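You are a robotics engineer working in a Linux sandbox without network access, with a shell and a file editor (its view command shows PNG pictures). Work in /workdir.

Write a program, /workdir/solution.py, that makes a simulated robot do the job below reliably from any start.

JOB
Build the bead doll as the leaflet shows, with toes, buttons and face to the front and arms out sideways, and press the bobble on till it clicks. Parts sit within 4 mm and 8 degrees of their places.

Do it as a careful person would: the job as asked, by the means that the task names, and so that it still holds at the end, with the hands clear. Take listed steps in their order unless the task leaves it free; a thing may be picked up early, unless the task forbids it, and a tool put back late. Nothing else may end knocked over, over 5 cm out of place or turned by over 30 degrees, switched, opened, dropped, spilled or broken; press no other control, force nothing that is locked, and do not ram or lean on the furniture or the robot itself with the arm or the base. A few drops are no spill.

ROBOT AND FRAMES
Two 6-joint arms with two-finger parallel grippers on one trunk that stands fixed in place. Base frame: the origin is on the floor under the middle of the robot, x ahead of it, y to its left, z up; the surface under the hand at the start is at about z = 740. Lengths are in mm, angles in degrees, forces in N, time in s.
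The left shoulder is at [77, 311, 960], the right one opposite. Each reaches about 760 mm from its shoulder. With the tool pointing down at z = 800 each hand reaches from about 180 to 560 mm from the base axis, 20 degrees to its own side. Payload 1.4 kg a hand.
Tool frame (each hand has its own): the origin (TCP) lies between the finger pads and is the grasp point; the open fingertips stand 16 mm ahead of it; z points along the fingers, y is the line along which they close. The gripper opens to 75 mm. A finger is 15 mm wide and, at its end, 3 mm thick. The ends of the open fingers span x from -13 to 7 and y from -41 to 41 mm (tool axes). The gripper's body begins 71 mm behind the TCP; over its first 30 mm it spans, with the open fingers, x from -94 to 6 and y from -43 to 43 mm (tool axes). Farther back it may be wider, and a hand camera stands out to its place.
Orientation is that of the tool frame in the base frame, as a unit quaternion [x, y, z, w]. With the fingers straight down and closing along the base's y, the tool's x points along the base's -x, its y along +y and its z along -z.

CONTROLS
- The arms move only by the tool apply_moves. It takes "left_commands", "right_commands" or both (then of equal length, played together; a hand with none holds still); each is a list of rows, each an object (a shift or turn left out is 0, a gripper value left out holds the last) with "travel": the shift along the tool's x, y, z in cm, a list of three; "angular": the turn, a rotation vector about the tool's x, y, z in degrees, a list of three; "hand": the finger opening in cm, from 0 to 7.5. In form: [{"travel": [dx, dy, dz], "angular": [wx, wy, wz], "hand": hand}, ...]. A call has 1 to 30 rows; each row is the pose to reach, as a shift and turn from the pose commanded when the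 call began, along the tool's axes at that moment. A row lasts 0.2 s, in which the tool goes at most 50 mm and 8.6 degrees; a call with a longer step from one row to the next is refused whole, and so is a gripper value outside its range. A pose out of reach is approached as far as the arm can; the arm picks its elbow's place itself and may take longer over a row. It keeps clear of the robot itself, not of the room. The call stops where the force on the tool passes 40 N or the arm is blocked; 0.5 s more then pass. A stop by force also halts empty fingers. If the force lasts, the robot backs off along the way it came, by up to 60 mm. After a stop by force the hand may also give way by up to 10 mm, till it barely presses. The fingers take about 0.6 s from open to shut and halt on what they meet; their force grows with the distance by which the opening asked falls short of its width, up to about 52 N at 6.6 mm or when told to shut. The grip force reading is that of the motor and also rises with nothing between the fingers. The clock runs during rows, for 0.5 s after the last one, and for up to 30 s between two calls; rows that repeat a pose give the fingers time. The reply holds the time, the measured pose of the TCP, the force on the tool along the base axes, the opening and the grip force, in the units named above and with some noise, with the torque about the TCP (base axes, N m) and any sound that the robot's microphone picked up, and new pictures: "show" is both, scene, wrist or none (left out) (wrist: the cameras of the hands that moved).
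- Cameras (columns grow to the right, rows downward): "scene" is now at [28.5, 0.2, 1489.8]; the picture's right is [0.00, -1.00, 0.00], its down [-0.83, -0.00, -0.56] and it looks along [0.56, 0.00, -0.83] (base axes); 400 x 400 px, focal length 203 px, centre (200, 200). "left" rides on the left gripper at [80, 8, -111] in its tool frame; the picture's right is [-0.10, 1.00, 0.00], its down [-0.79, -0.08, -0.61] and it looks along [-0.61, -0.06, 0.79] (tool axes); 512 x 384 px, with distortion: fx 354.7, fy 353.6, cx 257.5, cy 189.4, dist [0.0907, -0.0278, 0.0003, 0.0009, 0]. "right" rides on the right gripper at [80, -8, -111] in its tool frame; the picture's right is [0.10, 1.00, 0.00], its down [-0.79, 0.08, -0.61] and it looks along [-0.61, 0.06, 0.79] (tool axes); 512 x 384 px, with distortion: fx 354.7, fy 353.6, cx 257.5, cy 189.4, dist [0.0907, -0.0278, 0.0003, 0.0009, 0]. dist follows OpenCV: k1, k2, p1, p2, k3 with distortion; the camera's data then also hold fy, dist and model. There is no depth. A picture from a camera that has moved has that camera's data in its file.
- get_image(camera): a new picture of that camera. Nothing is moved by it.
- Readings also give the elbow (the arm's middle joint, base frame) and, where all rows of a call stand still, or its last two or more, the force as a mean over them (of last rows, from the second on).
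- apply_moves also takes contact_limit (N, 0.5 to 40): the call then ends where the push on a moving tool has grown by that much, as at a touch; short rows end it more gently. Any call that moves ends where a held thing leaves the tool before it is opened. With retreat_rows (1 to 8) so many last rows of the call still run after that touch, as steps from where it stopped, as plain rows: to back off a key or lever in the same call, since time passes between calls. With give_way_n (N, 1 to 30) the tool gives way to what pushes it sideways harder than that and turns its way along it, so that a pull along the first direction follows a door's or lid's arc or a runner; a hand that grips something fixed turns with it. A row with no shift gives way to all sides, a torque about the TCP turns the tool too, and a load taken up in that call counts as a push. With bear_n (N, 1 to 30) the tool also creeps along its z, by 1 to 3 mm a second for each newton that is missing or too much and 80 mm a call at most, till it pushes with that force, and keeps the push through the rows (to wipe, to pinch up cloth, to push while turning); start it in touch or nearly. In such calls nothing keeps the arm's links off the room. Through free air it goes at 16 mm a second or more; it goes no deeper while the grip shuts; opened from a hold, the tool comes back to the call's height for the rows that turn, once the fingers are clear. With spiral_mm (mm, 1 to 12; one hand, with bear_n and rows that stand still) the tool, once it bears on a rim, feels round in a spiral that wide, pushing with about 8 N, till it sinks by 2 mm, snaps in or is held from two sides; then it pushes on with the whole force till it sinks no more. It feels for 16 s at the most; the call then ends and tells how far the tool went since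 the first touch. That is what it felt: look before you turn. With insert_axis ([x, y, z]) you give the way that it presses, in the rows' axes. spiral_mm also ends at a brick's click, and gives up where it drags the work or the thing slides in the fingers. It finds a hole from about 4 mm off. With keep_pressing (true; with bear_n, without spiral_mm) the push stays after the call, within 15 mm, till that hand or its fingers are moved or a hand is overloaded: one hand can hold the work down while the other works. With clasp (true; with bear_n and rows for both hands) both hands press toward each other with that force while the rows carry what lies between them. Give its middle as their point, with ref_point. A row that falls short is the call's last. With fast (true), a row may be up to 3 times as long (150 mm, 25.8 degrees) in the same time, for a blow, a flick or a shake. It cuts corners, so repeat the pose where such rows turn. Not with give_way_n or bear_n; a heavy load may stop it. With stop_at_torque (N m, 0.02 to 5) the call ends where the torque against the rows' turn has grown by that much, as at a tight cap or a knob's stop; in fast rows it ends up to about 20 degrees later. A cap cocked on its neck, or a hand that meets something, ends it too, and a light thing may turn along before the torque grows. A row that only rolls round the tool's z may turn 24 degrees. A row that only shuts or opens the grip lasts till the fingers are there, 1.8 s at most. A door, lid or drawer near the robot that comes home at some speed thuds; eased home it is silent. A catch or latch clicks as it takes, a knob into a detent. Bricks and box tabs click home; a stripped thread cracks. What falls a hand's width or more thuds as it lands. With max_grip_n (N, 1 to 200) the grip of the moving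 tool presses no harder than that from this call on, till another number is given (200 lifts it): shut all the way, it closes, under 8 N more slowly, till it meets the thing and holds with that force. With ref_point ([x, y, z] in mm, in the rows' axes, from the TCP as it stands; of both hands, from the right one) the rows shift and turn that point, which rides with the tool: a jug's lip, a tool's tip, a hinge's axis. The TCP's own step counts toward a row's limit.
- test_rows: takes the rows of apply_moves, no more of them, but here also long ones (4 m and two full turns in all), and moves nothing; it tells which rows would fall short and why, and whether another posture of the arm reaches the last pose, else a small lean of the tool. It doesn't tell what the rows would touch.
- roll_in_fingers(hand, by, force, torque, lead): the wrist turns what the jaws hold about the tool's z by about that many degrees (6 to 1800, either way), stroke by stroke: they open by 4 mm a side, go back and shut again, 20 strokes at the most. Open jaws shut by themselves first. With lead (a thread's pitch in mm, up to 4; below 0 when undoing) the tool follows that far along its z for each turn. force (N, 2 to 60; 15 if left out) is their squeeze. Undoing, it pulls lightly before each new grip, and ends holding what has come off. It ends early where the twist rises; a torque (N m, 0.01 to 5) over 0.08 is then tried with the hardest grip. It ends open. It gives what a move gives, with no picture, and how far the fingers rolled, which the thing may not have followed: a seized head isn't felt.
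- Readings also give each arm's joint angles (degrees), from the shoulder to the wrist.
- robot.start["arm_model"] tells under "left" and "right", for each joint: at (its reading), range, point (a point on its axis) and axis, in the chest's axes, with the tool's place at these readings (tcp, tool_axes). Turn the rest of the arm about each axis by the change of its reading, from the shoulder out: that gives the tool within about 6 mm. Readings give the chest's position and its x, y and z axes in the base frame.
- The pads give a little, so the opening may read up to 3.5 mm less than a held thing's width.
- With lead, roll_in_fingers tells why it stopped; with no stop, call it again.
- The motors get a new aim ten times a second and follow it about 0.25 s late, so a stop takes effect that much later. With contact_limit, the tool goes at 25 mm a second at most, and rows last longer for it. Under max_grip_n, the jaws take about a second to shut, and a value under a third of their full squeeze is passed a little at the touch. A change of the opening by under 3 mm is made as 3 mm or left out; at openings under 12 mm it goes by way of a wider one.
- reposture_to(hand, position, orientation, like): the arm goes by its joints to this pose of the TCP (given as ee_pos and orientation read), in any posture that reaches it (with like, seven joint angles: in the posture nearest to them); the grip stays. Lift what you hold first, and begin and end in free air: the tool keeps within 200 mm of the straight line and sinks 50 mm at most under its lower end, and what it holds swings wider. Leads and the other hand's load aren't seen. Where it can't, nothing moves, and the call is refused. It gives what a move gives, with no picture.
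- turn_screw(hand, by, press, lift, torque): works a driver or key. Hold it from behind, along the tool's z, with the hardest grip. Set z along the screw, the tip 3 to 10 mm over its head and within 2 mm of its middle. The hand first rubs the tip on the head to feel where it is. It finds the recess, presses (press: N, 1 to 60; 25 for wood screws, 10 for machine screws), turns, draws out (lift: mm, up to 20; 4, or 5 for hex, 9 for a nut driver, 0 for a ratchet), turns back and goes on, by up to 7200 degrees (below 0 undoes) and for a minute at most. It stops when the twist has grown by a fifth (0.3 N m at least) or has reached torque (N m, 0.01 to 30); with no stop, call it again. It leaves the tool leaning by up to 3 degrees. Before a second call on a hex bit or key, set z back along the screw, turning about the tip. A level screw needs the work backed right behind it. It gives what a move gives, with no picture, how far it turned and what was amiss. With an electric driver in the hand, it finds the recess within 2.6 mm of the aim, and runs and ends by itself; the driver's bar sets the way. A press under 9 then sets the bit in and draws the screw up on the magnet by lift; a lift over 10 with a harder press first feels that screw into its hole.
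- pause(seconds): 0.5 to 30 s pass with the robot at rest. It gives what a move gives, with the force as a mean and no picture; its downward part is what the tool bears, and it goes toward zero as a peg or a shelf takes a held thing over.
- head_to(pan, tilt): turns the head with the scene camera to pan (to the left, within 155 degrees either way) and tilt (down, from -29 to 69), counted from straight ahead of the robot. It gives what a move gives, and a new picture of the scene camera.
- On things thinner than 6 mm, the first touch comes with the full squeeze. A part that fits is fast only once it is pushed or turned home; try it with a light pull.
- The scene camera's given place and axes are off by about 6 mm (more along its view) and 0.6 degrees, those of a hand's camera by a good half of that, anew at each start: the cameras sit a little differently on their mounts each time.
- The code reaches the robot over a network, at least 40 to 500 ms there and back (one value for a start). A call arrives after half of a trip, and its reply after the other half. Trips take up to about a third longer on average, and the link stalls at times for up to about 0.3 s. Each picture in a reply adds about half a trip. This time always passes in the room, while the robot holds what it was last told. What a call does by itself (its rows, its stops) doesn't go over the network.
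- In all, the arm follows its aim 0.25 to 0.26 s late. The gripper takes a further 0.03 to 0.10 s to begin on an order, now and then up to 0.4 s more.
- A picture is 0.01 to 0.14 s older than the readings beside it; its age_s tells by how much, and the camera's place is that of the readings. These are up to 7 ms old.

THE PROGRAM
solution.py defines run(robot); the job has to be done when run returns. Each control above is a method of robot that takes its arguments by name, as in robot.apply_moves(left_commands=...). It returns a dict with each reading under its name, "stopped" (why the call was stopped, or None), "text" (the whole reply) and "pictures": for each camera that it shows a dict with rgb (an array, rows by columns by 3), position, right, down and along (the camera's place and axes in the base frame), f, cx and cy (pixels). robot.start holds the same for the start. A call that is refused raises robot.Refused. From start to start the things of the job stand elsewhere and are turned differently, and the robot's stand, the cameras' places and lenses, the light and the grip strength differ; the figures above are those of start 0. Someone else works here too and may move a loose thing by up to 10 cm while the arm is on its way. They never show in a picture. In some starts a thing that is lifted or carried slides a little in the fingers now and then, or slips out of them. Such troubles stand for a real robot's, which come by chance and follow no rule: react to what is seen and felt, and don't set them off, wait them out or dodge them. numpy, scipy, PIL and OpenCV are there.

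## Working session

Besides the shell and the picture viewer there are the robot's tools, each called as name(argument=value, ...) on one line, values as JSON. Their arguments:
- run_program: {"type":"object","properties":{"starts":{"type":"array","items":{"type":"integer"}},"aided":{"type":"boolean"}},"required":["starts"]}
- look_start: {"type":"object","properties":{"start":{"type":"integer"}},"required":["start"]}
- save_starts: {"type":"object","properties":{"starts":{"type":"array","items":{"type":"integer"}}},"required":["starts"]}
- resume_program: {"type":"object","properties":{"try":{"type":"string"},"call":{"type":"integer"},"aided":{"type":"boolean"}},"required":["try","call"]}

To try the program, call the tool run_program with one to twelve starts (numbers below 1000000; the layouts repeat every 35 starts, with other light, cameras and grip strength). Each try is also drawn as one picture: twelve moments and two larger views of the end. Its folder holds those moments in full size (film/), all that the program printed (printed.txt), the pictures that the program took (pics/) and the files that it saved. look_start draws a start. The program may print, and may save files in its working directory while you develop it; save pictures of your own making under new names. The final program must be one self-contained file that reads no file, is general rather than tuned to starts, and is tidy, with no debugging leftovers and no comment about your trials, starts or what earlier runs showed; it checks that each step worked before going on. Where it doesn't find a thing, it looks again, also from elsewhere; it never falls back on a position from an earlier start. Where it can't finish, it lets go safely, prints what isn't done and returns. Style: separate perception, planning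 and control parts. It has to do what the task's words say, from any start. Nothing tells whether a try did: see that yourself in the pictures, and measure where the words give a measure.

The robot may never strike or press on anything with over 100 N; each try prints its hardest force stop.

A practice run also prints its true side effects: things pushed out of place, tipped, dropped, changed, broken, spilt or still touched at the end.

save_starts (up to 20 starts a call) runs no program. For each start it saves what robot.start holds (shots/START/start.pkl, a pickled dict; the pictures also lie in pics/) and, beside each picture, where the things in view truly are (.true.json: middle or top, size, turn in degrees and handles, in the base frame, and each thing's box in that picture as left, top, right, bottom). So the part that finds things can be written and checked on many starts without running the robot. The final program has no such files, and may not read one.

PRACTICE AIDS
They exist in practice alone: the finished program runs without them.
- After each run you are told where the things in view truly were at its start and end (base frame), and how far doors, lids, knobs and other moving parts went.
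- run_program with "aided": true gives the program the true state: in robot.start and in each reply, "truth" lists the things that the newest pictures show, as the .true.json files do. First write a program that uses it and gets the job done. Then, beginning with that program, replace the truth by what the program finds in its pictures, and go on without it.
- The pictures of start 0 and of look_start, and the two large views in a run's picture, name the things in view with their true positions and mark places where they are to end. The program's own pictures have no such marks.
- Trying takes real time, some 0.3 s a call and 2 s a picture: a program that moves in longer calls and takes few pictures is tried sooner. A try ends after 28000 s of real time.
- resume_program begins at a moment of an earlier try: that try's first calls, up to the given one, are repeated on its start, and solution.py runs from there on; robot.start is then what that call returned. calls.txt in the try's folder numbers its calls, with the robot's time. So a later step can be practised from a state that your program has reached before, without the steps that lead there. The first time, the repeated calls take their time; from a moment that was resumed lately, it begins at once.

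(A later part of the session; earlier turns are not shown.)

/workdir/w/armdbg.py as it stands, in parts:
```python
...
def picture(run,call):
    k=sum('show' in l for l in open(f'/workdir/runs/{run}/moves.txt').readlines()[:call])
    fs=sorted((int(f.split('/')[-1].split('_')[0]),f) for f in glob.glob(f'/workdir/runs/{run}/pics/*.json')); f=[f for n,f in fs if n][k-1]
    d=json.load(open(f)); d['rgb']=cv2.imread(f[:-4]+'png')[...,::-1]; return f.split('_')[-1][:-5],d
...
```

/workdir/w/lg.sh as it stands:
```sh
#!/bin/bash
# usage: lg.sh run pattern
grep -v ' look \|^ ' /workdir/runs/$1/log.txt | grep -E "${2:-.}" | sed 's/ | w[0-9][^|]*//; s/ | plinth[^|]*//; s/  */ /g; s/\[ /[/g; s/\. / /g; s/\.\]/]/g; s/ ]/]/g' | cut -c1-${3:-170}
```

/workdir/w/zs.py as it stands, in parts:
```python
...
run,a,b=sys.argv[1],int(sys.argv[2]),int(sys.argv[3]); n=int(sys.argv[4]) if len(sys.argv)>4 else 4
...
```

```bash
cd /workdir; cat src/world.py
```

```text
from vision import *
# ---- begin
# ======================================================================================
# Perception, part 2: one Kalman filter for the errors of both arms and the poses of all parts
# ======================================================================================
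def spread_of(across, upward, tilt, yaw):
    return np.diag([across, across, upward, tilt, tilt, yaw]) ** 2.0


def own_step(place):
    """The step of a pose along its own axes, for a shift of the room and a turn of it about the origin."""
    back = place[:3, :3].T
    return np.block([[back, -np.radians(back @ skew(place[:3, 3]))], [np.zeros((3, 3)), back]])


class Body:
    """A part. Its pose is in the room's frame, or in the tool's frame while a hand holds it."""

    seat, urgency = None, 0.0  # DEV

    def __init__(self, kind, slot):
        self.kind, self.slot = kind, slot
        self.place = self.holder = None
        self.mounted = self.fallen = self.aloft = False
        self.width, self.lay, self.troubles, self.corrections = 0.0, np.eye(3), [], 0
        self.forget()

    def forget(self):
        self.faced, self.examined, self.sought = self.kind not in MARKED, False, False
        self.votes = np.zeros(len(YAWS))
        self.seen_from, self.misses, self.seat, self.urgency = [], 0, None, 0.0

    @property
    def solids(self):
        return SHAPES[self.kind] if self.faced else plain(self.kind)

    @property
    def front(self):
        """The likeliest turn from the part's frame to its front."""
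        if self.faced:
            return 0.0
        return YAWS[np.where((YAWS % 180 == 0) | (self.kind != "bodice"), self.votes, -np.inf).argmax()]

    @property
    def confirmed(self):
        """Seen from places far enough apart to rule out a look-alike at another height."""
        return not self.misses and len(self.seen_from) > 1 and np.ptp(self.seen_from, axis=0).max() > 40


class Calibration:
    """Where the tool and the camera of one arm truly are, given its joint readings."""

    BASE, OFFSET, SCALE, SAG, MOUNT, LOCAL = (slice(6 * k, 6 * k + 6) for k in range(6))
    SPREAD = np.array([6, 6, 6, 0.5, 0.8, 0.5, 0.6, 0.8, 0.8, 3.2, 2.4, 2.6, *[0.007] * 6,
                       0, 0.06, 0.1, 0.3, 0.5, 0.5, 2, 2, 4.5, 0.3, 0.3, 0.3, 0.07, 0.07, 0.1, 0.15, 0.15, 0.15])
    USUAL = np.array([20.0, 40.0, 70.0, 50.0, 90.0, 0.0])

    def __init__(self, start, side, first):
        self.chain = Chain(start, side)
        data = start["pictures"][side]
        axes = rotation(rotation_vector(np.c_[data["right"], data["down"], data["along"]]))
        self.nominal_mount = inverse(self.chain.tool) @ pose(data["position"], axes)
        self.values = np.zeros(len(self.SPREAD))
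        self.values[4] = -1.0
        self.slot = slice(first, first + len(self.SPREAD))
        self.q, self.opening = self.chain.home, start[side + "_width"]

    @classmethod
    def covariance(cls):
        """An offset of the wrist's pitch turns the hand about the fingertips more than it shifts them."""
        factor = np.diag(cls.SPREAD)
        factor[0, 9] = 4.0 * cls.SPREAD[9]
        return factor @ factor.T

    def bend(self, q):
        v = self.values
        return v[self.OFFSET] + v[self.SCALE] * (q - self.USUAL) + v[self.SAG] * self.chain.load(q) + v[self.LOCAL]

    def base(self):
        pivot = pose(self.chain.base)
        return nudged(pivot, self.values[self.BASE]) @ inverse(pivot)

    def mount(self):
        return nudged(self.nominal_mount, self.values[self.MOUNT])

    def tool(self, q=None):
        q = self.q if q is None else q
        return self.base() @ self.chain.pose(q + self.bend(q))

    def camera(self):
        return self.tool() @ self.mount()

    def posture(self, tools):
        """The joint readings at which the tool truly has these poses, and their room to the joints' limits."""
        q, room = self.chain.solve(inverse(self.base()) @ tools)
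        near = np.minimum(room, self.chain.room(q) + 10) > 0
        q[near] -= self.bend(q[near] - self.bend(q[near]))
        return q, np.minimum(room, self.chain.room(q))

    def twists(self, camera):
        """How the tool, or the camera, moves in the room with each value: shift at the origin, and turn."""
        def about(points, axes):
            return np.hstack([np.radians(np.cross(points, axes)), axes]).T

        def free(frame):
            axes = frame[:3, :3].T
            return np.hstack([np.hstack([axes, np.zeros((3, 3))]).T, about(frame[:3, 3], axes)])

        base = self.base()
        _, points, axes = self.chain.forward(self.q + self.bend(self.q))
        joints = about(apply(base, points), axes @ base[:3, :3].T)
        return np.hstack([free(base @ pose(self.chain.base)), joints, joints * (self.q - self.USUAL),
                          joints * self.chain.load(self.q), free(self.camera()) * camera, joints])


class World:
    FLOOR = np.diag([0.1, 0.1, 0.1, 0.4, 0.4, 0.4]) ** 2

    def __init__(self, start):
        size = len(Calibration.SPREAD)
        self.arms = {side: Calibration(start, side, k * size) for k, side in enumerate(SIDES)}
        self.covariance = np.kron(np.eye(2), Calibration.covariance())
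        self.bodies = []

    def of_kind(self, kind):
        return [body for body in self.bodies if body.kind == kind]

    def held_by(self, side):
        return next((body for body in self.bodies if body.holder == side), None)

    def pose_of(self, body):
        return body.place if body.holder is None else self.arms[body.holder].tool() @ body.place

    def add(self, kind, place, spread):
        size = len(self.covariance)
        self.covariance = np.pad(self.covariance, (0, 6))
        self.bodies.append(Body(kind, slice(size, size + 6)))
        self.put(self.bodies[-1], place, spread)
        return self.bodies[-1]

    def put(self, body, place, spread, holder=None):
        """Forget what was known of a part's pose. The spread is along the room's axes."""
        body.place, body.holder = place, holder
        self.covariance[body.slot] = self.covariance[:, body.slot] = 0
        self.loosen([body], spread)

    def remove(self, body):
        self.bodies.remove(body)
        keep = np.delete(np.arange(len(self.covariance)), body.slot)
        self.covariance = self.covariance[np.ix_(keep, keep)]
        for number, other in enumerate(self.bodies[::-1]):
            other.slot = slice(len(keep) - 6 * number - 6, len(keep) - 6 * number)

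    def loosen(self, bodies, spread, frame=None):
        """Some parts may have moved as one, about the first one's origin or along the axes of a frame."""
        frame = pose(self.pose_of(bodies[0])[:3, 3]) if frame is None else frame
        slope = np.zeros((len(self.covariance), 6))
        for body in bodies:
            slope[body.slot] = own_step(inverse(frame) @ self.pose_of(body))
        self.covariance += slope @ spread @ slope.T

    def transfer(self, body, holder):
        """A hand takes a part, or lets it go, without moving it."""
        side, place = holder or body.holder, self.pose_of(body)
        change = np.eye(len(self.covariance))
        change[body.slot, self.arms[side].slot] = (-1 if holder else 1) * own_step(place) @ self.arms[side].twists(False)
        self.covariance = change @ self.covariance @ change.T
        body.place, body.holder = inverse(self.arms[side].tool()) @ place if holder else place, holder

    def constrain(self, misfit, bodies, tolerances):
        """Take in that a function of these parts' poses is zero, within the tolerances."""
        now, slope = misfit(*[body.place for body in bodies]), np.zeros((len(tolerances), len(self.covariance)))
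        for body in bodies:
            for column, step in enumerate(np.eye(6) * 0.01, body.slot.start):
                places = [nudged(other.place, step) if other is body else other.place for other in bodies]
                slope[:, column] = (misfit(*places) - now) / 0.01
        gain = np.linalg.solve(slope @ self.covariance @ slope.T + np.diag(tolerances) ** 2, slope @ self.covariance).T
        self.correct(-gain @ now)
        self.covariance -= gain @ (slope @ self.covariance)

    def correct(self, change):
        for arm in self.arms.values():
            arm.values += change[arm.slot]
        for body in self.bodies:
            body.place = nudged(body.place, change[body.slot])

    def spin(self, body, angle, doubt):
        """Turn a part's frame about its axis, to where its front has been found."""
        change = np.eye(len(self.covariance))
        change[body.slot, body.slot] = np.kron(np.eye(2), turn(Z, -angle))
        body.place, self.covariance = body.place @ upright((0, 0, 0), angle), change @ self.covariance @ change.T
        last = body.slot.stop - 1
        self.covariance[last] = self.covariance[:, last] = 0
        self.covariance[last, last] = doubt ** 2

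    def move_arm(self, side, q, opening):
        """The arm is at a new posture: the part of its error that no model explains has changed a little."""
        arm = self.arms[side]
        kept = np.exp(-(np.linalg.norm(q - arm.q) / 35) ** 1.3)
        local = np.arange(len(self.covariance))[arm.slot][arm.LOCAL]
        arm.values[arm.LOCAL] *= kept
        self.covariance[local] *= kept
        self.covariance[:, local] *= kept
        self.covariance[local, local] += (1 - kept ** 2) * arm.SPREAD[arm.LOCAL] ** 2
        arm.q, arm.opening = q, opening

    def slope(self, side, place, holder=None, slot=None):
        """How a pose seen by a camera changes with the state, as a step along its own axes."""
        to_own = own_step(place)
        slope = np.zeros((6, len(self.covariance)))
        slope[:, self.arms[side].slot] -= to_own @ self.arms[side].twists(True)
        if holder is not None:
            slope[:, self.arms[holder].slot] += to_own @ self.arms[holder].twists(False)
        if slot is not None:
            slope[:, slot] += np.eye(6)
        return slope

    def expect(self, side, body):
        """A part's pose in a camera's frame, and its slope. A body of None stands for that hand's fingers."""
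        if body is None:
            place, slope = self.arms[side].tool(), self.slope(side, self.arms[side].tool(), side)
        else:
            place, slope = self.pose_of(body), self.slope(side, self.pose_of(body), body.holder, body.slot)
        return inverse(self.arms[side].camera()) @ place, slope

    def spread_seen(self, side, body):
        place, slope = self.expect(side, body)
        return place, slope @ self.covariance @ slope.T + self.FLOOR

    def surprise(self, side, body, fit):
        """Squared Mahalanobis distance between a fit and what was expected."""
        place, spread = self.spread_seen(side, body)
        step = step_between(place, fit.place)
        return step @ np.linalg.solve(np.eye(6) + fit.information @ spread, fit.information @ step)

    def absorb(self, side, body, fit):
        """Update the state with a fit, relinearising once."""
        soften = np.linalg.inv(np.eye(6) + fit.information @ self.FLOOR)
        information, pull = soften @ fit.information, soften @ fit.pull
        done = np.zeros(len(self.covariance))
        for _ in range(2):
            place, slope = self.expect(side, body)
            gain = self.covariance @ slope.T @ np.linalg.inv(information @ slope @ self.covariance @ slope.T + np.eye(6))
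            change = gain @ (pull + information @ (step_between(place, fit.linearised) + slope @ done)) - done
            done += change
            self.correct(change)
        self.covariance -= gain @ (information @ slope @ self.covariance)
        self.covariance = (self.covariance + self.covariance.T) / 2
```

```bash
cd /workdir; cat w/zs.py; ls runs/027_start33/z | tr '\n' ' ' | cut -c1-600; python - <<'E'
import sys; sys.path.insert(0,'/workdir/w')
from armdbg import *
ims=[]
for c in (259,262,272,280):
    s,d=picture('027_start33',c); ims.append(d['rgb'][...,::-1])
for c in (953,965):
    s,d=picture('027_start16',c); ims.append(d['rgb'][...,::-1])
cv2.imwrite('w/a.png',np.vstack([np.hstack(ims[:3]),np.hstack(ims[3:])]))
E
grep -n '^\[9[56][0-9]\]' runs/027_start16/log.txt | cut -c1-250 | head -20
```

```text
import sys,glob,cv2,numpy as np
run,a,b=sys.argv[1],int(sys.argv[2]),int(sys.argv[3]); n=int(sys.argv[4]) if len(sys.argv)>4 else 4
ims=[cv2.imread(f) for f in sorted(glob.glob(f'/workdir/runs/{run}/z/*.png')) if a<=int(f[-8:-4])<=b]
while len(ims)%n: ims.append(ims[0]*0)
cv2.imwrite('/workdir/w/a.png',np.vstack([np.hstack(ims[i:i+n]) for i in range(0,len(ims),n)]))
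0040.png 0043.png 0047.png 0050.png 0054.png 0056.png 0058.png 0064.png 0065.png 0070.png 0077.png 0084.png 0090.png 0093.png 0096.png 0100.png 0104.png 0106.png 0108.png 0116.png 0117.png 0125.png 0132.png 0154.png 0158.png 0165.png 0167.png 0171.png 0173.png 0175.png 0181.png 0182.png 0189.png 0195.png 0201.png 0206.png 0209.png 0212.png 0217.png 0220.png 0224.png 0226.png 0228.png 0233.png 0234.png 0243.png 0249.png 0256.png 0259.png 0262.png 0266.png 0268.png 0286.png 0288.png 0291.png 0294.png 0298.png 0300.png 0317.png 0319.png 0323.png 0326.png 0331.png 0333.png 0337.png 0340.png 0344.p
392:[950]    look left skir.66 hat.88 bodi.68 plin.73 flou.84 sash.44 shoe.62 bobb.93 stoc.88 rest.37 arm.73 
393:[950] released arm est [394.8 145.3 889.2] y125.4 t1.5 | true [397.5 147.8 890.4] y122 t3 | plinth est [410.9 121.5] y-54.5 true [413.0, 126.0] y-54 t0
394:[950] ===== ruff cpu 207 wall 2504 pics 215 mem 267
395:[950] plan ruff est [177.3 212.6 740.1] y-0.0 t0.1 | left w41 h-0p-20>h96p-20 cost 2.6 drop 0.0 to [410.1 122.2 906.8]
396:[953]    look left  MISS ruff
397:[953] trouble  the ruff is not as it was
398:[954] search  {'ruff': 1} [array([177.3, 212.6, 743.6])]
399:[959]    look right head.42 ruff.59 
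400:[962]    look left bobb.93 ruff.71 head.58 
401:[962] plan ruff est [177.3 212.6 740.1] y-0.0 t0.1 | true [178. 216. 740.] y39 t0 | left w41 h-0p-20>h96p-20 cost 5.6 drop 0.0 to [410.1 122.2 906.8]
402:[965]    look left  MISS ruff
403:[965] trouble  the ruff is not as it was
404:[966] search  {'ruff': 1} [array([177.3, 212.6, 743.6])]
```

View /workdir/w/a.png

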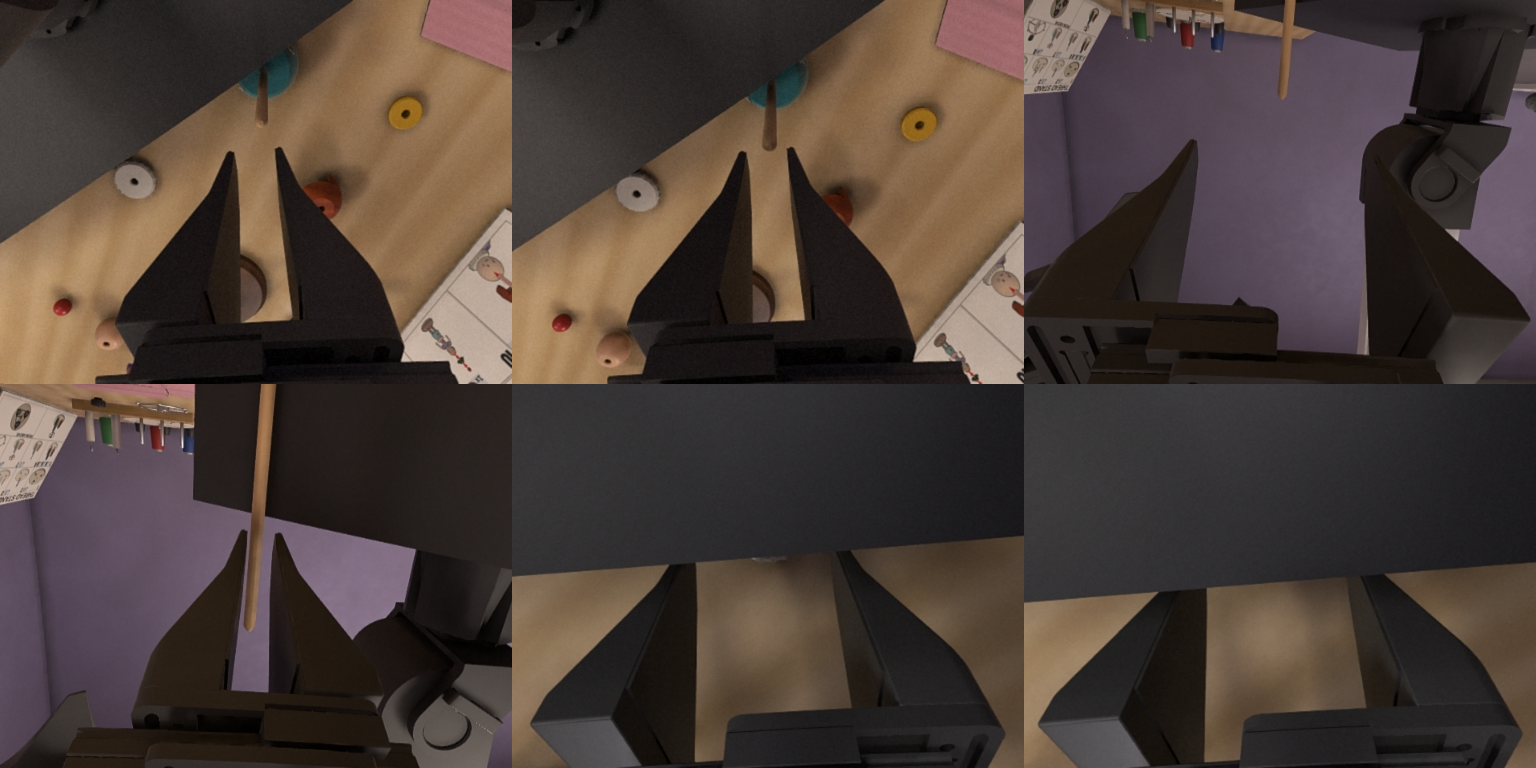

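```bash
cd /workdir; grep -n '^\[\(17[0-9]\|2[12][0-9]\)\]' runs/027_start14/log.txt | cut -c1-220 | head -24; echo; bash w/lg.sh 027_start25 '' 200 | awk -F'[][]' '$2>=560 && $2<=895' | grep -v "=====\|hover\|aligned" | head -70
```

```text
53:[172]    look right skir.84 wig.97 bodi.72 plin.87 shoe.77 shoe.74 ruff.69 stoc.86 head.62 
54:[172] released shoe est [498.4  16.5 756.5] y-102.6 t0.5 | true [498.2  14.5 756. ] y-105 t0 | plinth est [501.3  31.3] y-101.9 true [501.0, 29.0] y-102 t0
55:[172] ===== stocking cpu 44 wall 453 pics 39 mem 265
56:[172] plan stocking est [ 441.7 -112.5  740.1] y-0.0 t0.0 | true [ 441. -115.  740.] y-107 t0 | right w18 h70p30>h48p30 cost 1.3 drop 0.0 to [498.2  16.7 771. ]
57:[174]    look right skir.69 wig.97 bodi.55 plin.73 sash.94 shoe.64 shoe.81 ruff.79 head.66 rest.85 arm.78 arm.84 
58:[177]    look right wig.81 plin.73 sash.94 shoe.74 shoe.83 ruff.70 stoc.84 head.76 rest.72 arm.81 
74:[211]    look left skir.88 hat.87 plin.83 shoe.83 shoe.73 bobb.92 stoc.92 rest.80 arm.86 arm.61 
75:[211] entered stocking est [498.7  16.7 816.4] y-22.2 t0.9 | true [498.  15. 816.] y-129 t1 | w17.6 inhand [12.9  0.  30.3] [ 0.5  0.3 -8.7]
76:[217]    look right skir.67 bodi.61 plin.85 shoe.75 shoe.76 ruff.75 stoc.83 head.63 rest.64 
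77:[217] lowered stocking est [498.   17.2 774.2] y-22.0 t0.1 | true [497.  15. 774.] y-128 t0 | plinth est [501.2  31.3] y-101.9 true [501.0, 29.0] y-102 t0 | w17.6 inhand [12.7  0.  30.3]
78:[224]    look right skir.84 wig.87 bodi.72 plin.91 shoe.81 shoe.78 ruff.67 stoc.80 stoc.78 head.63 rest.87 arm.69 
79:[224] released stocking est [498.   17.1 771.3] y-22.1 t0.1 | true [497.  15. 771.] y-128 t0 | plinth est [501.3  31.4] y-101.8 true [501.0, 29.0] y-102 t0
80:[224] plan stocking est [756.6 209.8 740.1] y-0.0 t0.0 | true [756. 208. 740.] y148 t0 None
81:[224] trouble  no way was found to move the stocking
82:[224] plan stocking est [756.6 209.8 740.1] y-0.0 t0.0 | true [756. 208. 740.] y148 t0 None
83:[224] trouble  no way was found to move the stocking
84:[224] plan stocking est [756.6 209.8 740.1] y-0.0 t0.0 | true [756. 208. 740.] y148 t0 None
85:[224] trouble  no way was found to move the stocking
86:[224] plan stocking est [756.6 209.8 740.1] y-0.0 t0.0 | true [756. 208. 740.] y148 t0 None
87:[224] trouble  no way was found to move the stocking
88:[224] plan stocking est [756.6 209.8 740.1] y-0.0 t0.0 | true [756. 208. 740.] y148 t0 None
89:[224] trouble  no way was found to move the stocking
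90:[224] plan stocking est [756.6 209.8 740.1] y-0.0 t0.0 | true [756. 208. 740.] y148 t0 None
91:[224] trouble  no way was found to move the stocking

[565] before closing bodice est [365.9 38.8 740] y-117.6 t0.1 | true [369 40 740] y-112 t0
[567] closed bodice est [366.6 39.1 740.1] y-116.9 t0.2 | true [370 39 740] y-111 t0
[567] plan bodice est [366.6 39.1 740.1] y-116.9 t0.2 | true [370 39 740] y-111 t0| left w30.8 h-88p45>h-32p45 cost 0.7 drop 0.0 to [532.9 93.8 871.4]
[572] lifted bodice est [366.9 39.4 774.9] y-116.1 t0.9 | true [370 40 774] y-110 t1
[572] plan bodice est [366.9 39.4 774.9] y-116.1 t0.9 | true [370 40 774] y-110 t1| left w30.8 h-87p45>h-32p45 cost 0.7 drop 0.0 to [532.9 93.8 871.4]
[590] entered bodice est [533.7 92.4 976] y-60.6 t0.3 | true [537 96 975] y-56 t1
[609] lowered bodice est [532 94 874.8] y-60.9 t0.7 | true [535 96 874] y-56 t1
[615] released bodice est [533.3 92.7 871] y-56.9 t0.4 | true [535 96 871] y-56 t0
[615] plan arm est [700.3 70.6 791.8] y75.3 t0.9 | true [702.8 74.8 791.4] y75 t1 | left w8.4 h-55p55>h-11p54 cost 5.8 drop 0.0 to [518.6 115.2 891]
[627] trouble the arm is not as it was
[631] plan arm est [687.1 19.7 791.7] y-105.7 t1.2 | true [690.1 26.2 791.4] y-104 t2 | right w8.4 h45p53>h89p52 cost 4.2 drop 0.0 to [548.5 69.5 890.6]
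[659] before closing arm est [687 19.7 791.6] y-105.7 t1.2 | true [690.1 26.2 791.4] y-104 t2
[661] closed arm est [687.1 19.6 791.2] y-104.9 t1.0 | true [689.9 26.3 791.4] y-103 t1
[661] plan arm est [687.1 19.6 791.2] y-104.9 t1.0 | true [689.9 26.3 791.4] y-103 t1| right w8.4 h44p53>h88p52 cost 1.3 drop 0.0 to [548.3 69.4 890.6]
[668] lifted arm est [687 19.8 829.9] y-104.8 t2.0 | true [689.9 27.3 830.4] y-103 t2
[668] plan arm est [687 19.8 829.9] y-104.8 t2.0 | true [689.9 27.3 830.4] y-103 t2| right w8.4 h44p54>h88p52 cost 1.3 drop 0.0 to [548.3 69.4 890.6]
[697] entered arm est [548.7 71.2 895.1] y-60.8 t0.9 | true [550.6 76.3 895.4] y-59 t2
[700] lowered arm est [547.3 70 893.8] y-60.4 t0.8 | true [548.6 74.3 894.4] y-59 t2
[705] released arm est [547.2 69 890.5] y-62.5 t0.9 | true [548.8 75.4 891.4] y-60 t3
[705] plan arm est [700.5 69.9 791.7] y75.3 t0.9 | true [702.5 74.2 791.4] y66 t2 | left w8.4 h-55p55>h-12p54 cost 9.0 drop 0.0 to [518.5 114.7 891]
[720] trouble the arm is not as it was
[724] search {'arm': 1} [array([702.7, 77.8, 788])]
[731] plan arm est [700.6 69.7 791.7] y75.3 t0.9 | true [702.7 73.8 791.4] y74 t2 | left w8.4 h-55p55>h-12p54 cost 12.0 drop 0.0 to [519.4 113.6 891.1]
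[743] trouble the arm is not as it was
[746] search {'arm': 1} [array([702.8, 77.6, 787.9])]
[753] plan arm est [700.6 69.5 791.7] y75.1 t0.9 | true [702.5 73.9 792.4] y73 t2 | left w8.4 h-55p55>h-12p54 cost 15.0 drop 0.0 to [519.7 113.6 891.1]
[772] trouble the arm is not as it was
[775] search {'arm': 1} [array([702.8, 77.4, 787.9])]
[782] plan arm est [700.7 69.4 791.7] y75.0 t0.9 | true [702.7 73.8 792.4] y74 t2 | left w8.4 h-55p55>h-12p54 cost 18.0 drop 0.0 to [519.8 113.5 891.1]
[800] trouble the arm is not as it was
[803] search {'arm': 1} [array([702.9, 77.4, 787.9])]
[810] plan arm est [700.7 69.3 791.7] y75.0 t0.9 | true [702.7 73.8 791.4] y74 t2 | left w8.4 h-55p55>h-12p54 cost 21.0 drop 0.0 to [519.9 113.5 891.1]
[827] before closing arm est [700.7 69.3 791.7] y74.9 t0.9 | true [702.7 73.8 791.4] y74 t2
[829] closed arm est [701.1 69.7 791.9] y74.6 t1.4 | true [702 74.1 793.4] y69 t4
[829] plan arm est [701.1 69.7 791.9] y74.6 t1.4 | true [702 74.1 793.4] y69 t4| left w8.4 h-55p55>h-11p54 cost 2.2 drop 0.0 to [519.9 113.5 891.1]
[835] trouble the left hand is held up
[835] plan arm est [698 71.9 797.3] y75.0 t1.6 | true [702 74.1 793.4] y69 t4| left w8.4 h-55p54>h-11p54 cost 2.2 drop 0.0 to [519.9 113.5 891.1]
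[841] trouble the left hand is held up
[841] plan arm est [695.8 72.8 802.1] y75.3 t2.0 | true [702 74.1 793.4] y69 t4| left w8.4 h-55p53>h-11p54 cost 2.2 drop 0.0 to [519.9 113.5 891.1]
[854] lifted arm est [693.8 73.9 833.9] y73.9 t3.7 | true [694 79.1 835.4] y69 t7
[854] plan arm est [693.8 73.9 833.9] y73.9 t3.7 | true [694 79.1 835.4] y69 t7| left w8.4 h-55p53>h-10p54 cost 2.2 drop 0.0 to [519.9 113.6 891.1]
[883] entered arm est [520.2 114.7 896.8] y119.8 t0.7 | true [520.7 118.4 897.4] y116 t3
[887] lowered arm est [519.5 115.3 891.4] y119.9 t1.1 | true [519.7 118.4 892.4] y116 t3
[893] released arm est [518.9 115.1 890.5] y118.7 t0.8 | true [521.6 117.3 891.4] y115 t3
[893] plan ruff est [455.2 306.5 740.2] y-0.0 t0.0 | true [454 309 740] y-67 t0 | left w41 h50p40>h-21p40 cost 1.3 drop 0.0 to [533.8 92.6 907.4]
```

```bash
cd /workdir; grep -n '^\[\(61[6-9]\|62[0-9]\|7[01][0-9]\|720\|82[0-9]\|8[345][0-9]\)\].*look' runs/027_start25/log.txt | cut -c1-170; python w/zs.py 027_start25 616 743 5;  bash w/lg.sh 027_start25 'rest' 200
```

```text
251:[617]    look left rest.84 arm.80 arm.82 
252:[620]    look left rest.72 arm.71 arm.82 
253:[624]    look left rest.68 arm.73 
254:[627]    look left rest.68 arm.69 MISS arm
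277:[700]    look right skir.77 wig.67 bodi.57 flou.87 sash.53 stoc.72 stoc.81 arm.52 
279:[705]    look right skir.66 wig.72 bodi.61 plin.94 flou.85 sash.43 shoe.79 ruff.66 stoc.77 stoc.76 arm.68 
283:[709]    look left rest.87 arm.52 
284:[712]    look left rest.71 
285:[716]    look left rest.67 
286:[720]    look left rest.69 MISS arm
329:[820]    look left rest.67 
330:[826]    look left rest.69 
332:[829]    look left rest.70 arm.54 
339:[854]    look left arm.51 MISS rest
342:[856]    look left skir.70 bodi.69 flou.89 sash.73 arm.51 arm.60 MISS rest
344:[858]    look right bodi.65 flou.79 sash.82 ruff.45 arm.69 MISS rest
[1063] search {'rest': 1} [array([694.1, 44.3, 744.7])]
```

View /workdir/w/a.png

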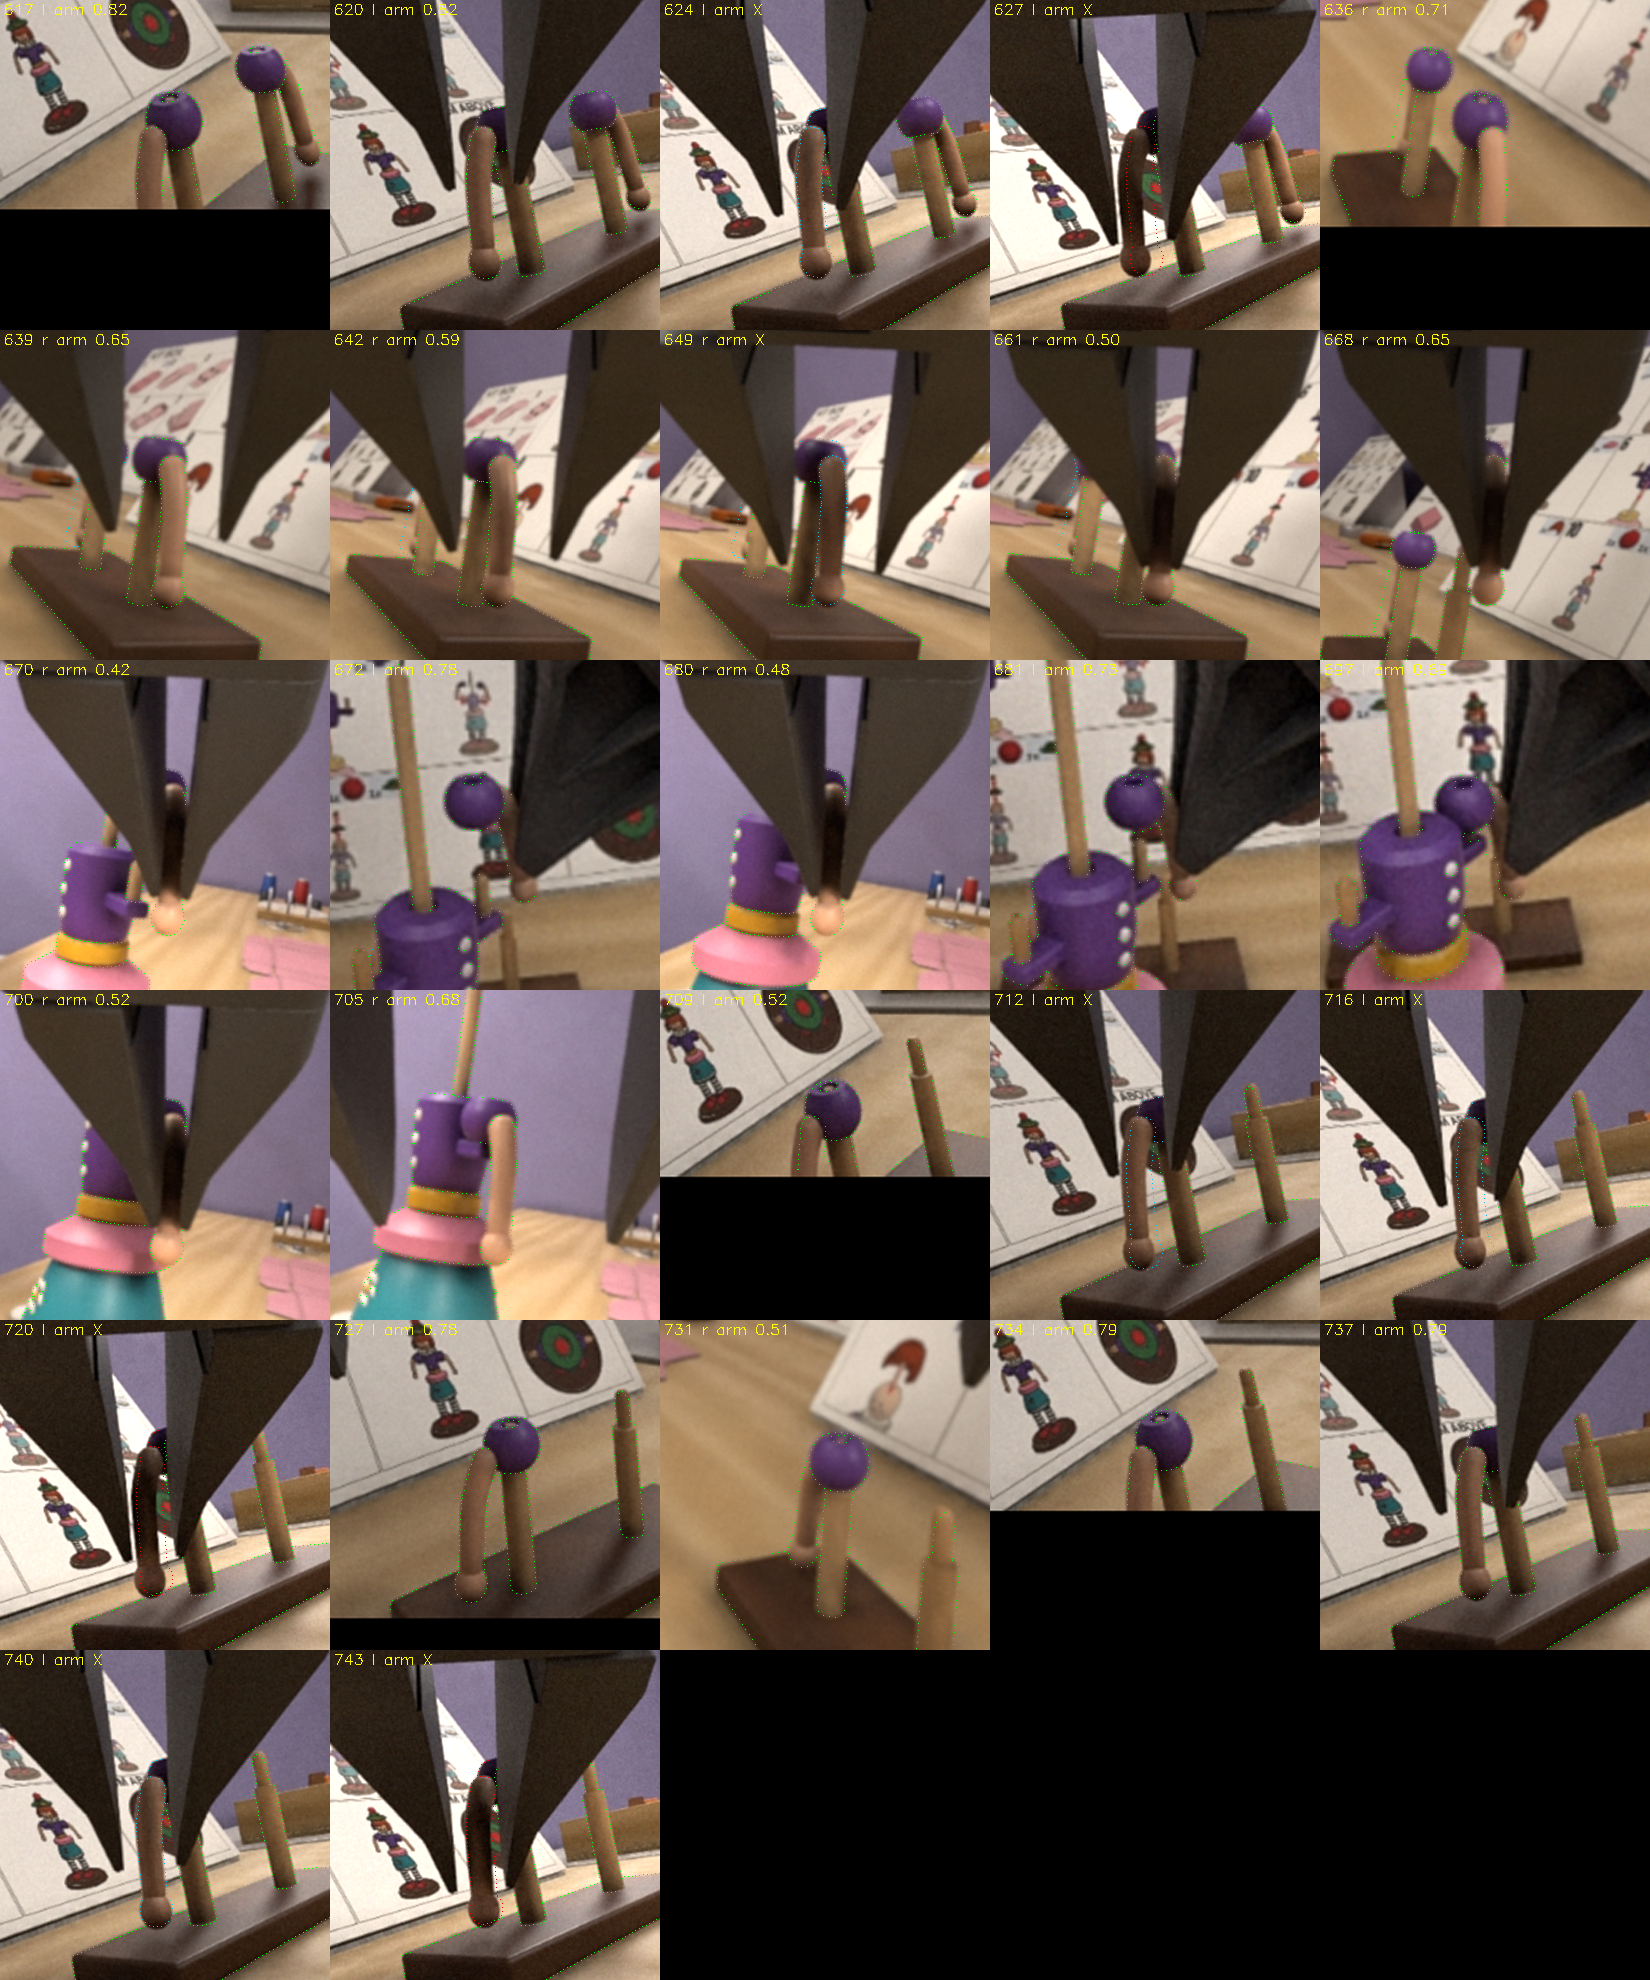

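```bash
cd /workdir; bash w/lg.sh 027_start31 '' 190 | awk -F'[][]' '$2>=600' | grep -v "===== arm\|hover\|aligned" | head -48; echo; bash w/lg.sh 027_start23 'arm|trouble|search|found|rest' 190 | grep -v "===== arm\|hover\|aligned" | uniq | head -50
```

```text
[602] lifted arm est [474.9 207.9 826.4] y147.5 t1.0 | true [477.1 205.4 826.4] y147 t1
[602] plan arm est [474.9 207.9 826.4] y147.5 t1.0 | true [477.1 205.4 826.4] y147 t1| left w19.2 h-55p0>h91p-41 cost 8.5 drop 0.0 to [377.3 208.7 905.6] taker w8.4 h81p44
[620] before closing arm est [376.4 210.6 901.3] y-70.9 t39.8 | true [382.0, 195.0, 898.0] y-67 t39
[622] closed arm est [376.4 210.3 901.4] y-70.7 t39.1 | true [382.0, 195.0, 898.0] y-67 t39
[632] handed over arm est [376.4 210.1 901.8] y-70.6 t38.5 | true [382.0, 195.0, 899.0] y-68 t39
[632] plan arm est [376.4 210.1 901.8] y-70.6 t38.5 | true [382.0, 195.0, 899.0] y-68 t39| right w8.4 h79p46>h85p82 cost 1.5 drop 0.0 to [473.3 55.7 890.6]
[646] entered arm est [473.1 56.2 895.8] y-55.9 t0.3 | true [474.1 55 895.4] y-55 t1
[650] lowered arm est [472.9 55 891.1] y-55.7 t0.4 | true [474.1 54 891.4] y-55 t1
[656] released arm est [472.6 55.2 890.4] y-55.1 t1.1 | true [474.1 54 890.4] y-55 t2
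[656] plan arm est [554.4 -22 749] y-54.8 t90.9 | true [570.0, -22.0, 748.0] y-51 t95 | left w8.4 h26p41>h-135p-52 cost 5.5 drop 0.0 to [440.3 98.6 890.7]
[677] before closing arm est [554.4 -21.9 749] y-54.6 t90.9 | true [570.0, -22.0, 748.0] y-51 t95
[679] closed arm est [554.8 -23.8 749.6] y-53.4 t92.1 | true [572.0, -26.0, 749.0] y-53 t97
[679] plan arm est [554.8 -23.8 749.6] y-53.4 t92.1 | true [572.0, -26.0, 749.0] y-53 t97| left w8.4 h26p41>h-133p-54 cost 4.0 drop 0.0 to [440.3 98.6 890.7]
[685] lifted arm est [555.1 -24.1 783.5] y-53.4 t93.1 | true [572.0, -25.0, 783.0] y-52 t97
[685] plan arm est [555.1 -24.1 783.5] y-53.4 t93.1 | true [572.0, -25.0, 783.0] y-52 t97| left w8.4 h25p41>h-133p-55 cost 4.4 drop 0.0 to [440.3 98.6 890.7]
[698] entered arm est [440 98.6 896.2] y124.9 t0.3 | true [441.1 96.8 897.4] y104 t5
[701] lowered arm est [439.8 98.9 893.9] y125.2 t0.4 | true [440.1 97.8 894.4] y104 t5
[707] released arm est [440.1 98.1 890.9] y125.6 t0.5 | true [439.5 91.3 891.4] y175 t5
[716] checked arm est [440.3 98.3 891] y125.6 t0.5 | true [439.5 91.3 891.4] y175 t5
[716] search {'arm': 1} [array([435.4, 105.1, 887.5])]
[721] found arm est [437.1 94.7 890.5] y179.6 t3.2 | true [439.5 91.3 891.4] y175 t5
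[721] ===== bodice cpu 147 wall 1499 pics 174 mem 268
[721] plan bodice est [457.6 77.5 870.9] y127.1 t0.6 | true [459 75 871] y-38 t0 | left w30.8 h-53p44>h-25p45 cost 20.7 drop 0.0 to [457.3 77.6 871.3]
[735] before closing bodice est [457.6 77.8 870.8] y127.1 t0.4 | true [459 75 871] y-38 t0
[737] closed bodice est [457.3 77.7 870.8] y127.4 t0.5 | true [459 74 871] y-36 t0
[737] plan bodice est [457.3 77.7 870.8] y127.4 t0.5 | true [459 74 871] y-36 t0| left w30.8 h-53p45>h-26p45 cost 19.8 drop 0.0 to [457.2 77.8 871.3]
[745] lowered bodice est [456.7 78.3 873.9] y154.5 t0.4 | true [459 74 874] y-5 t0
[753] released bodice est [457.2 77.8 871.3] y154.6 t0.0 | true [459 74 871] y-6 t0
[756] checked bodice est [457.7 77.2 870.8] y154.2 t0.7 | true [459 74 871] y-6 t0
[756] plan bodice est [457.7 77.2 870.8] y154.2 t0.7 | true [459 74 871] y-6 t0 | right w30.8 h-16p45>h105p45 cost 12.8 drop 0.0 to [457.5 77.4 871.3]
[770] before closing bodice est [457.6 76.9 871] y156.1 t0.4 | true [459 74 871] y-6 t0
[772] closed bodice est [457.3 77.4 870.9] y158.3 t1.2 | true [459 74 871] y-5 t0
[772] plan bodice est [457.3 77.4 870.9] y158.3 t1.2 | true [459 74 871] y-5 t0| right w30.8 h-14p44>h102p45 cost 10.0 drop 0.0 to [457.4 77 871.4]
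[791] lowered bodice est [457.2 76.9 873.8] y-85.1 t0.5 | true [458 74 874] y111 t1
[798] released bodice est [457.9 76.7 871.1] y-87.0 t0.6 | true [459 74 871] y109 t0
[798] search {'arm': 1} [array([429.1, 94.7, 886.6])]
[803] found arm est [454.3 103 889.7] y118.8 t3.0 | true [451.3 97.8 891.4] y106 t5
[803] plan bodice est [457.9 76.8 870.9] y90.6 t0.7 | true [459 74 871] y109 t0 None
[803] plan bodice est [457.9 76.8 870.9] y90.6 t0.7 | true [459 74 871] y109 t0 None
[803] plan arm est [471.4 55 890.4] y-62.8 t2.4 | true [466.4 50.3 891.4] y-39 t5 | left w8.4 h-133p-59>h51p-36 cost 10.3 drop 0.0 to [382.3 147.7 901.7] taker w19.2 h128p6
[808] trouble the arm is not as it was
[810] plan arm est [454.3 102.9 889.7] y118.9 t3.0 | true [451.3 97.8 891.4] y106 t5 | left w8.4 h-151p-49>h64p-49 cost 16.5 drop 0.0 to [457.7 103.5 891.1]
[816] trouble the arm is not as it was
[817] plan arm est [454.2 103 889.7] y118.9 t3.0 | true [451.3 97.8 891.4] y106 t5 | left w8.4 h-151p-49>h64p-49 cost 19.6 drop 0.0 to [457.6 103.6 890.9]
[830] trouble the arm is not as it was
[833] plan arm est [454.2 103 889.7] y119.0 t2.9 | true [452.1 98.8 891.4] y104 t5 | left w8.4 h-151p-49>h64p-49 cost 22.6 drop 0.0 to [457.6 103.7 890.8]
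[836] trouble the arm is not as it was
[837] plan arm est [454.1 103 889.7] y119.1 t2.9 | true [451.8 98.7 891.4] y102 t5 | left w8.4 h-151p-49>h64p-49 cost 25.6 drop 0.0 to [457.5 103.8 890.8]

[112] trouble the right arm was stopped: out of reach
[117] trouble the right arm was stopped: out of reach
[122] trouble the right arm was stopped: out of reach
[145] search {'shoe': 1} [array([359.8, 199.8, 746.5])]
[151] found shoe est [422.8 195.1 740] y-18.3 t0.0 | true [418.9 196 740] y-18 t0
[571] plan arm est [631.7 25.1 791.8] y-98.9 t1.0 | true [627.2 27.4 791.4] y-98 t2 | right w8.4 h31p55>h115p54 cost 6.4 drop 0.0 to [461 -14.8 890.9]
[584] before closing arm est [631.7 25.2 791.8] y-98.9 t1.0 | true [627.2 27.4 791.4] y-98 t2
[586] closed arm est [632.1 24.6 792.8] y-99.9 t2.9 | true [627.3 27.4 794.4] y-99 t4
[586] plan arm est [632.1 24.6 792.8] y-99.9 t2.9 | true [627.3 27.4 794.4] y-99 t4| right w8.4 h32p55>h117p54 cost 2.5 drop 0.0 to [461 -14.7 890.9]
[598] trouble the right hand is held up
[598] plan arm est [629.1 22.6 810.5] y-99.7 t2.8 | true [627.3 27.4 794.4] y-99 t4| right w8.4 h32p54>h117p54 cost 2.5 drop 0.0 to [461 -14.7 890.9]
[613] lifted arm est [626.5 21.1 840.7] y-99.5 t3.4 | true [621.5 24.4 841.4] y-100 t5
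[613] plan arm est [626.5 21.1 840.7] y-99.5 t3.4 | true [621.5 24.4 841.4] y-100 t5| right w8.4 h32p53>h117p54 cost 2.8 drop 0.0 to [461 -14.7 890.9]
[632] entered arm est [460.4 -15.2 893] y-14.3 t0.2 | true [454.7 -13.2 893.4] y-12 t2
[639] lowered arm est [461.8 -15.6 892.8] y-14.4 t0.2 | true [456.7 -14.2 892.4] y-12 t2
[647] released arm est [461.7 -15.9 890.4] y-14.4 t1.4 | true [455.7 -13.4 891.4] y-11 t4
[647] search {'rest': 1, 'arm': 1} [array([640.1, 84.9, 788])]
[654] found rest est [560.1 -3.1 740] y77.2 t0.0 | true [555 -3 740] y-103 t0
[654] found arm est [703.6 -31 743.6] y-72.4 t60.7 | true [702.0, -43.0, 748.0] y4 t95
[658] search {'arm': 1} [array([705.7, -38.5, 748.3])]
[663] plan arm est [702 -28.3 745.2] y-73.0 t59.8 | true [702.0, -43.0, 748.0] y4 t95 None
[663] trouble no way was found to move the arm
[663] plan arm est [702 -28.3 745.2] y-73.0 t59.8 | true [702.0, -43.0, 748.0] y4 t95 None
[663] trouble no way was found to move the arm
[663] plan arm est [702 -28.3 745.2] y-73.0 t59.8 | true [702.0, -43.0, 748.0] y4 t95 None
[663] trouble no way was found to move the arm
[663] plan arm est [702 -28.3 745.2] y-73.0 t59.8 | true [702.0, -43.0, 748.0] y4 t95 None
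[663] trouble no way was found to move the arm
[663] plan arm est [702 -28.3 745.2] y-73.0 t59.8 | true [702.0, -43.0, 748.0] y4 t95 None
[663] trouble no way was found to move the arm
[663] plan arm est [702 -28.3 745.2] y-73.0 t59.8 | true [702.0, -43.0, 748.0] y4 t95 None
[663] trouble no way was found to move the arm
[663] plan arm est [702 -28.3 745.2] y-73.0 t59.8 | true [702.0, -43.0, 748.0] y4 t95 None
[663] trouble no way was found to move the arm
[663] plan arm est [702 -28.3 745.2] y-73.0 t59.8 | true [702.0, -43.0, 748.0] y4 t95 None
[663] trouble no way was found to move the arm
[663] plan arm est [702 -28.3 745.2] y-73.0 t59.8 | true [702.0, -43.0, 748.0] y4 t95 None
[663] trouble no way was found to move the arm
[663] plan arm est [702 -28.3 745.2] y-73.0 t59.8 | true [702.0, -43.0, 748.0] y4 t95 None
[663] trouble no way was found to move the arm
[663] plan arm est [702 -28.3 745.2] y-73.0 t59.8 | true [702.0, -43.0, 748.0] y4 t95 None
[663] trouble no way was found to move the arm
[663] plan arm est [702 -28.3 745.2] y-73.0 t59.8 | true [702.0, -43.0, 748.0] y4 t95 None
[663] trouble no way was found to move the arm
[663] plan arm est [702 -28.3 745.2] y-73.0 t59.8 | true [702.0, -43.0, 748.0] y4 t95 None
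[663] trouble no way was found to move the arm
[664] UNDONE ['arm', 'ruff', 'head', 'wig', 'hat', 'bobble']
```

```bash
cd /workdir; python w/zs.py 027_start31 670 721 5; sed -n '/^SHAPES/,/^}/p' src/shapes.py | grep -n -A7 '"arm"\|"rest"' | head -40; grep -n '^\[\(68[5-9]\|69[0-9]\|70[0-9]\)\].*look' runs/027_start31/log.txt | cut -c1-170
```

```text
11:    "rest": Kind(1, ("walnut",), 180), "arm": Kind(2, ("purple", "limb"), 360),
12-}
285:[685]    look left hat.77 arm.67 
288:[688]    look left skir.50 wig.91 bodi.68 plin.88 flou.81 shoe.80 ruff.79 rest.77 arm.78 arm.64 
290:[690]    look right skir.68 wig.93 bodi.70 flou.87 sash.95 ruff.77 arm.84 arm.44 
291:[693]    look left skir.53 wig.85 bodi.61 plin.88 flou.83 sash.51 shoe.85 ruff.70 rest.76 arm.79 arm.58 
292:[694]    look right skir.61 wig.94 bodi.75 flou.88 sash.94 ruff.74 arm.84 arm.61 
294:[698]    look right skir.63 wig.94 bodi.78 flou.89 sash.96 ruff.88 arm.83 arm.62 
296:[701]    look left skir.53 wig.91 bodi.69 plin.85 flou.83 sash.59 shoe.85 ruff.75 rest.79 arm.67 arm.58 
298:[707]    look left skir.62 wig.90 bodi.47 plin.81 flou.84 sash.72 shoe.87 ruff.74 rest.76 MISS arm
```

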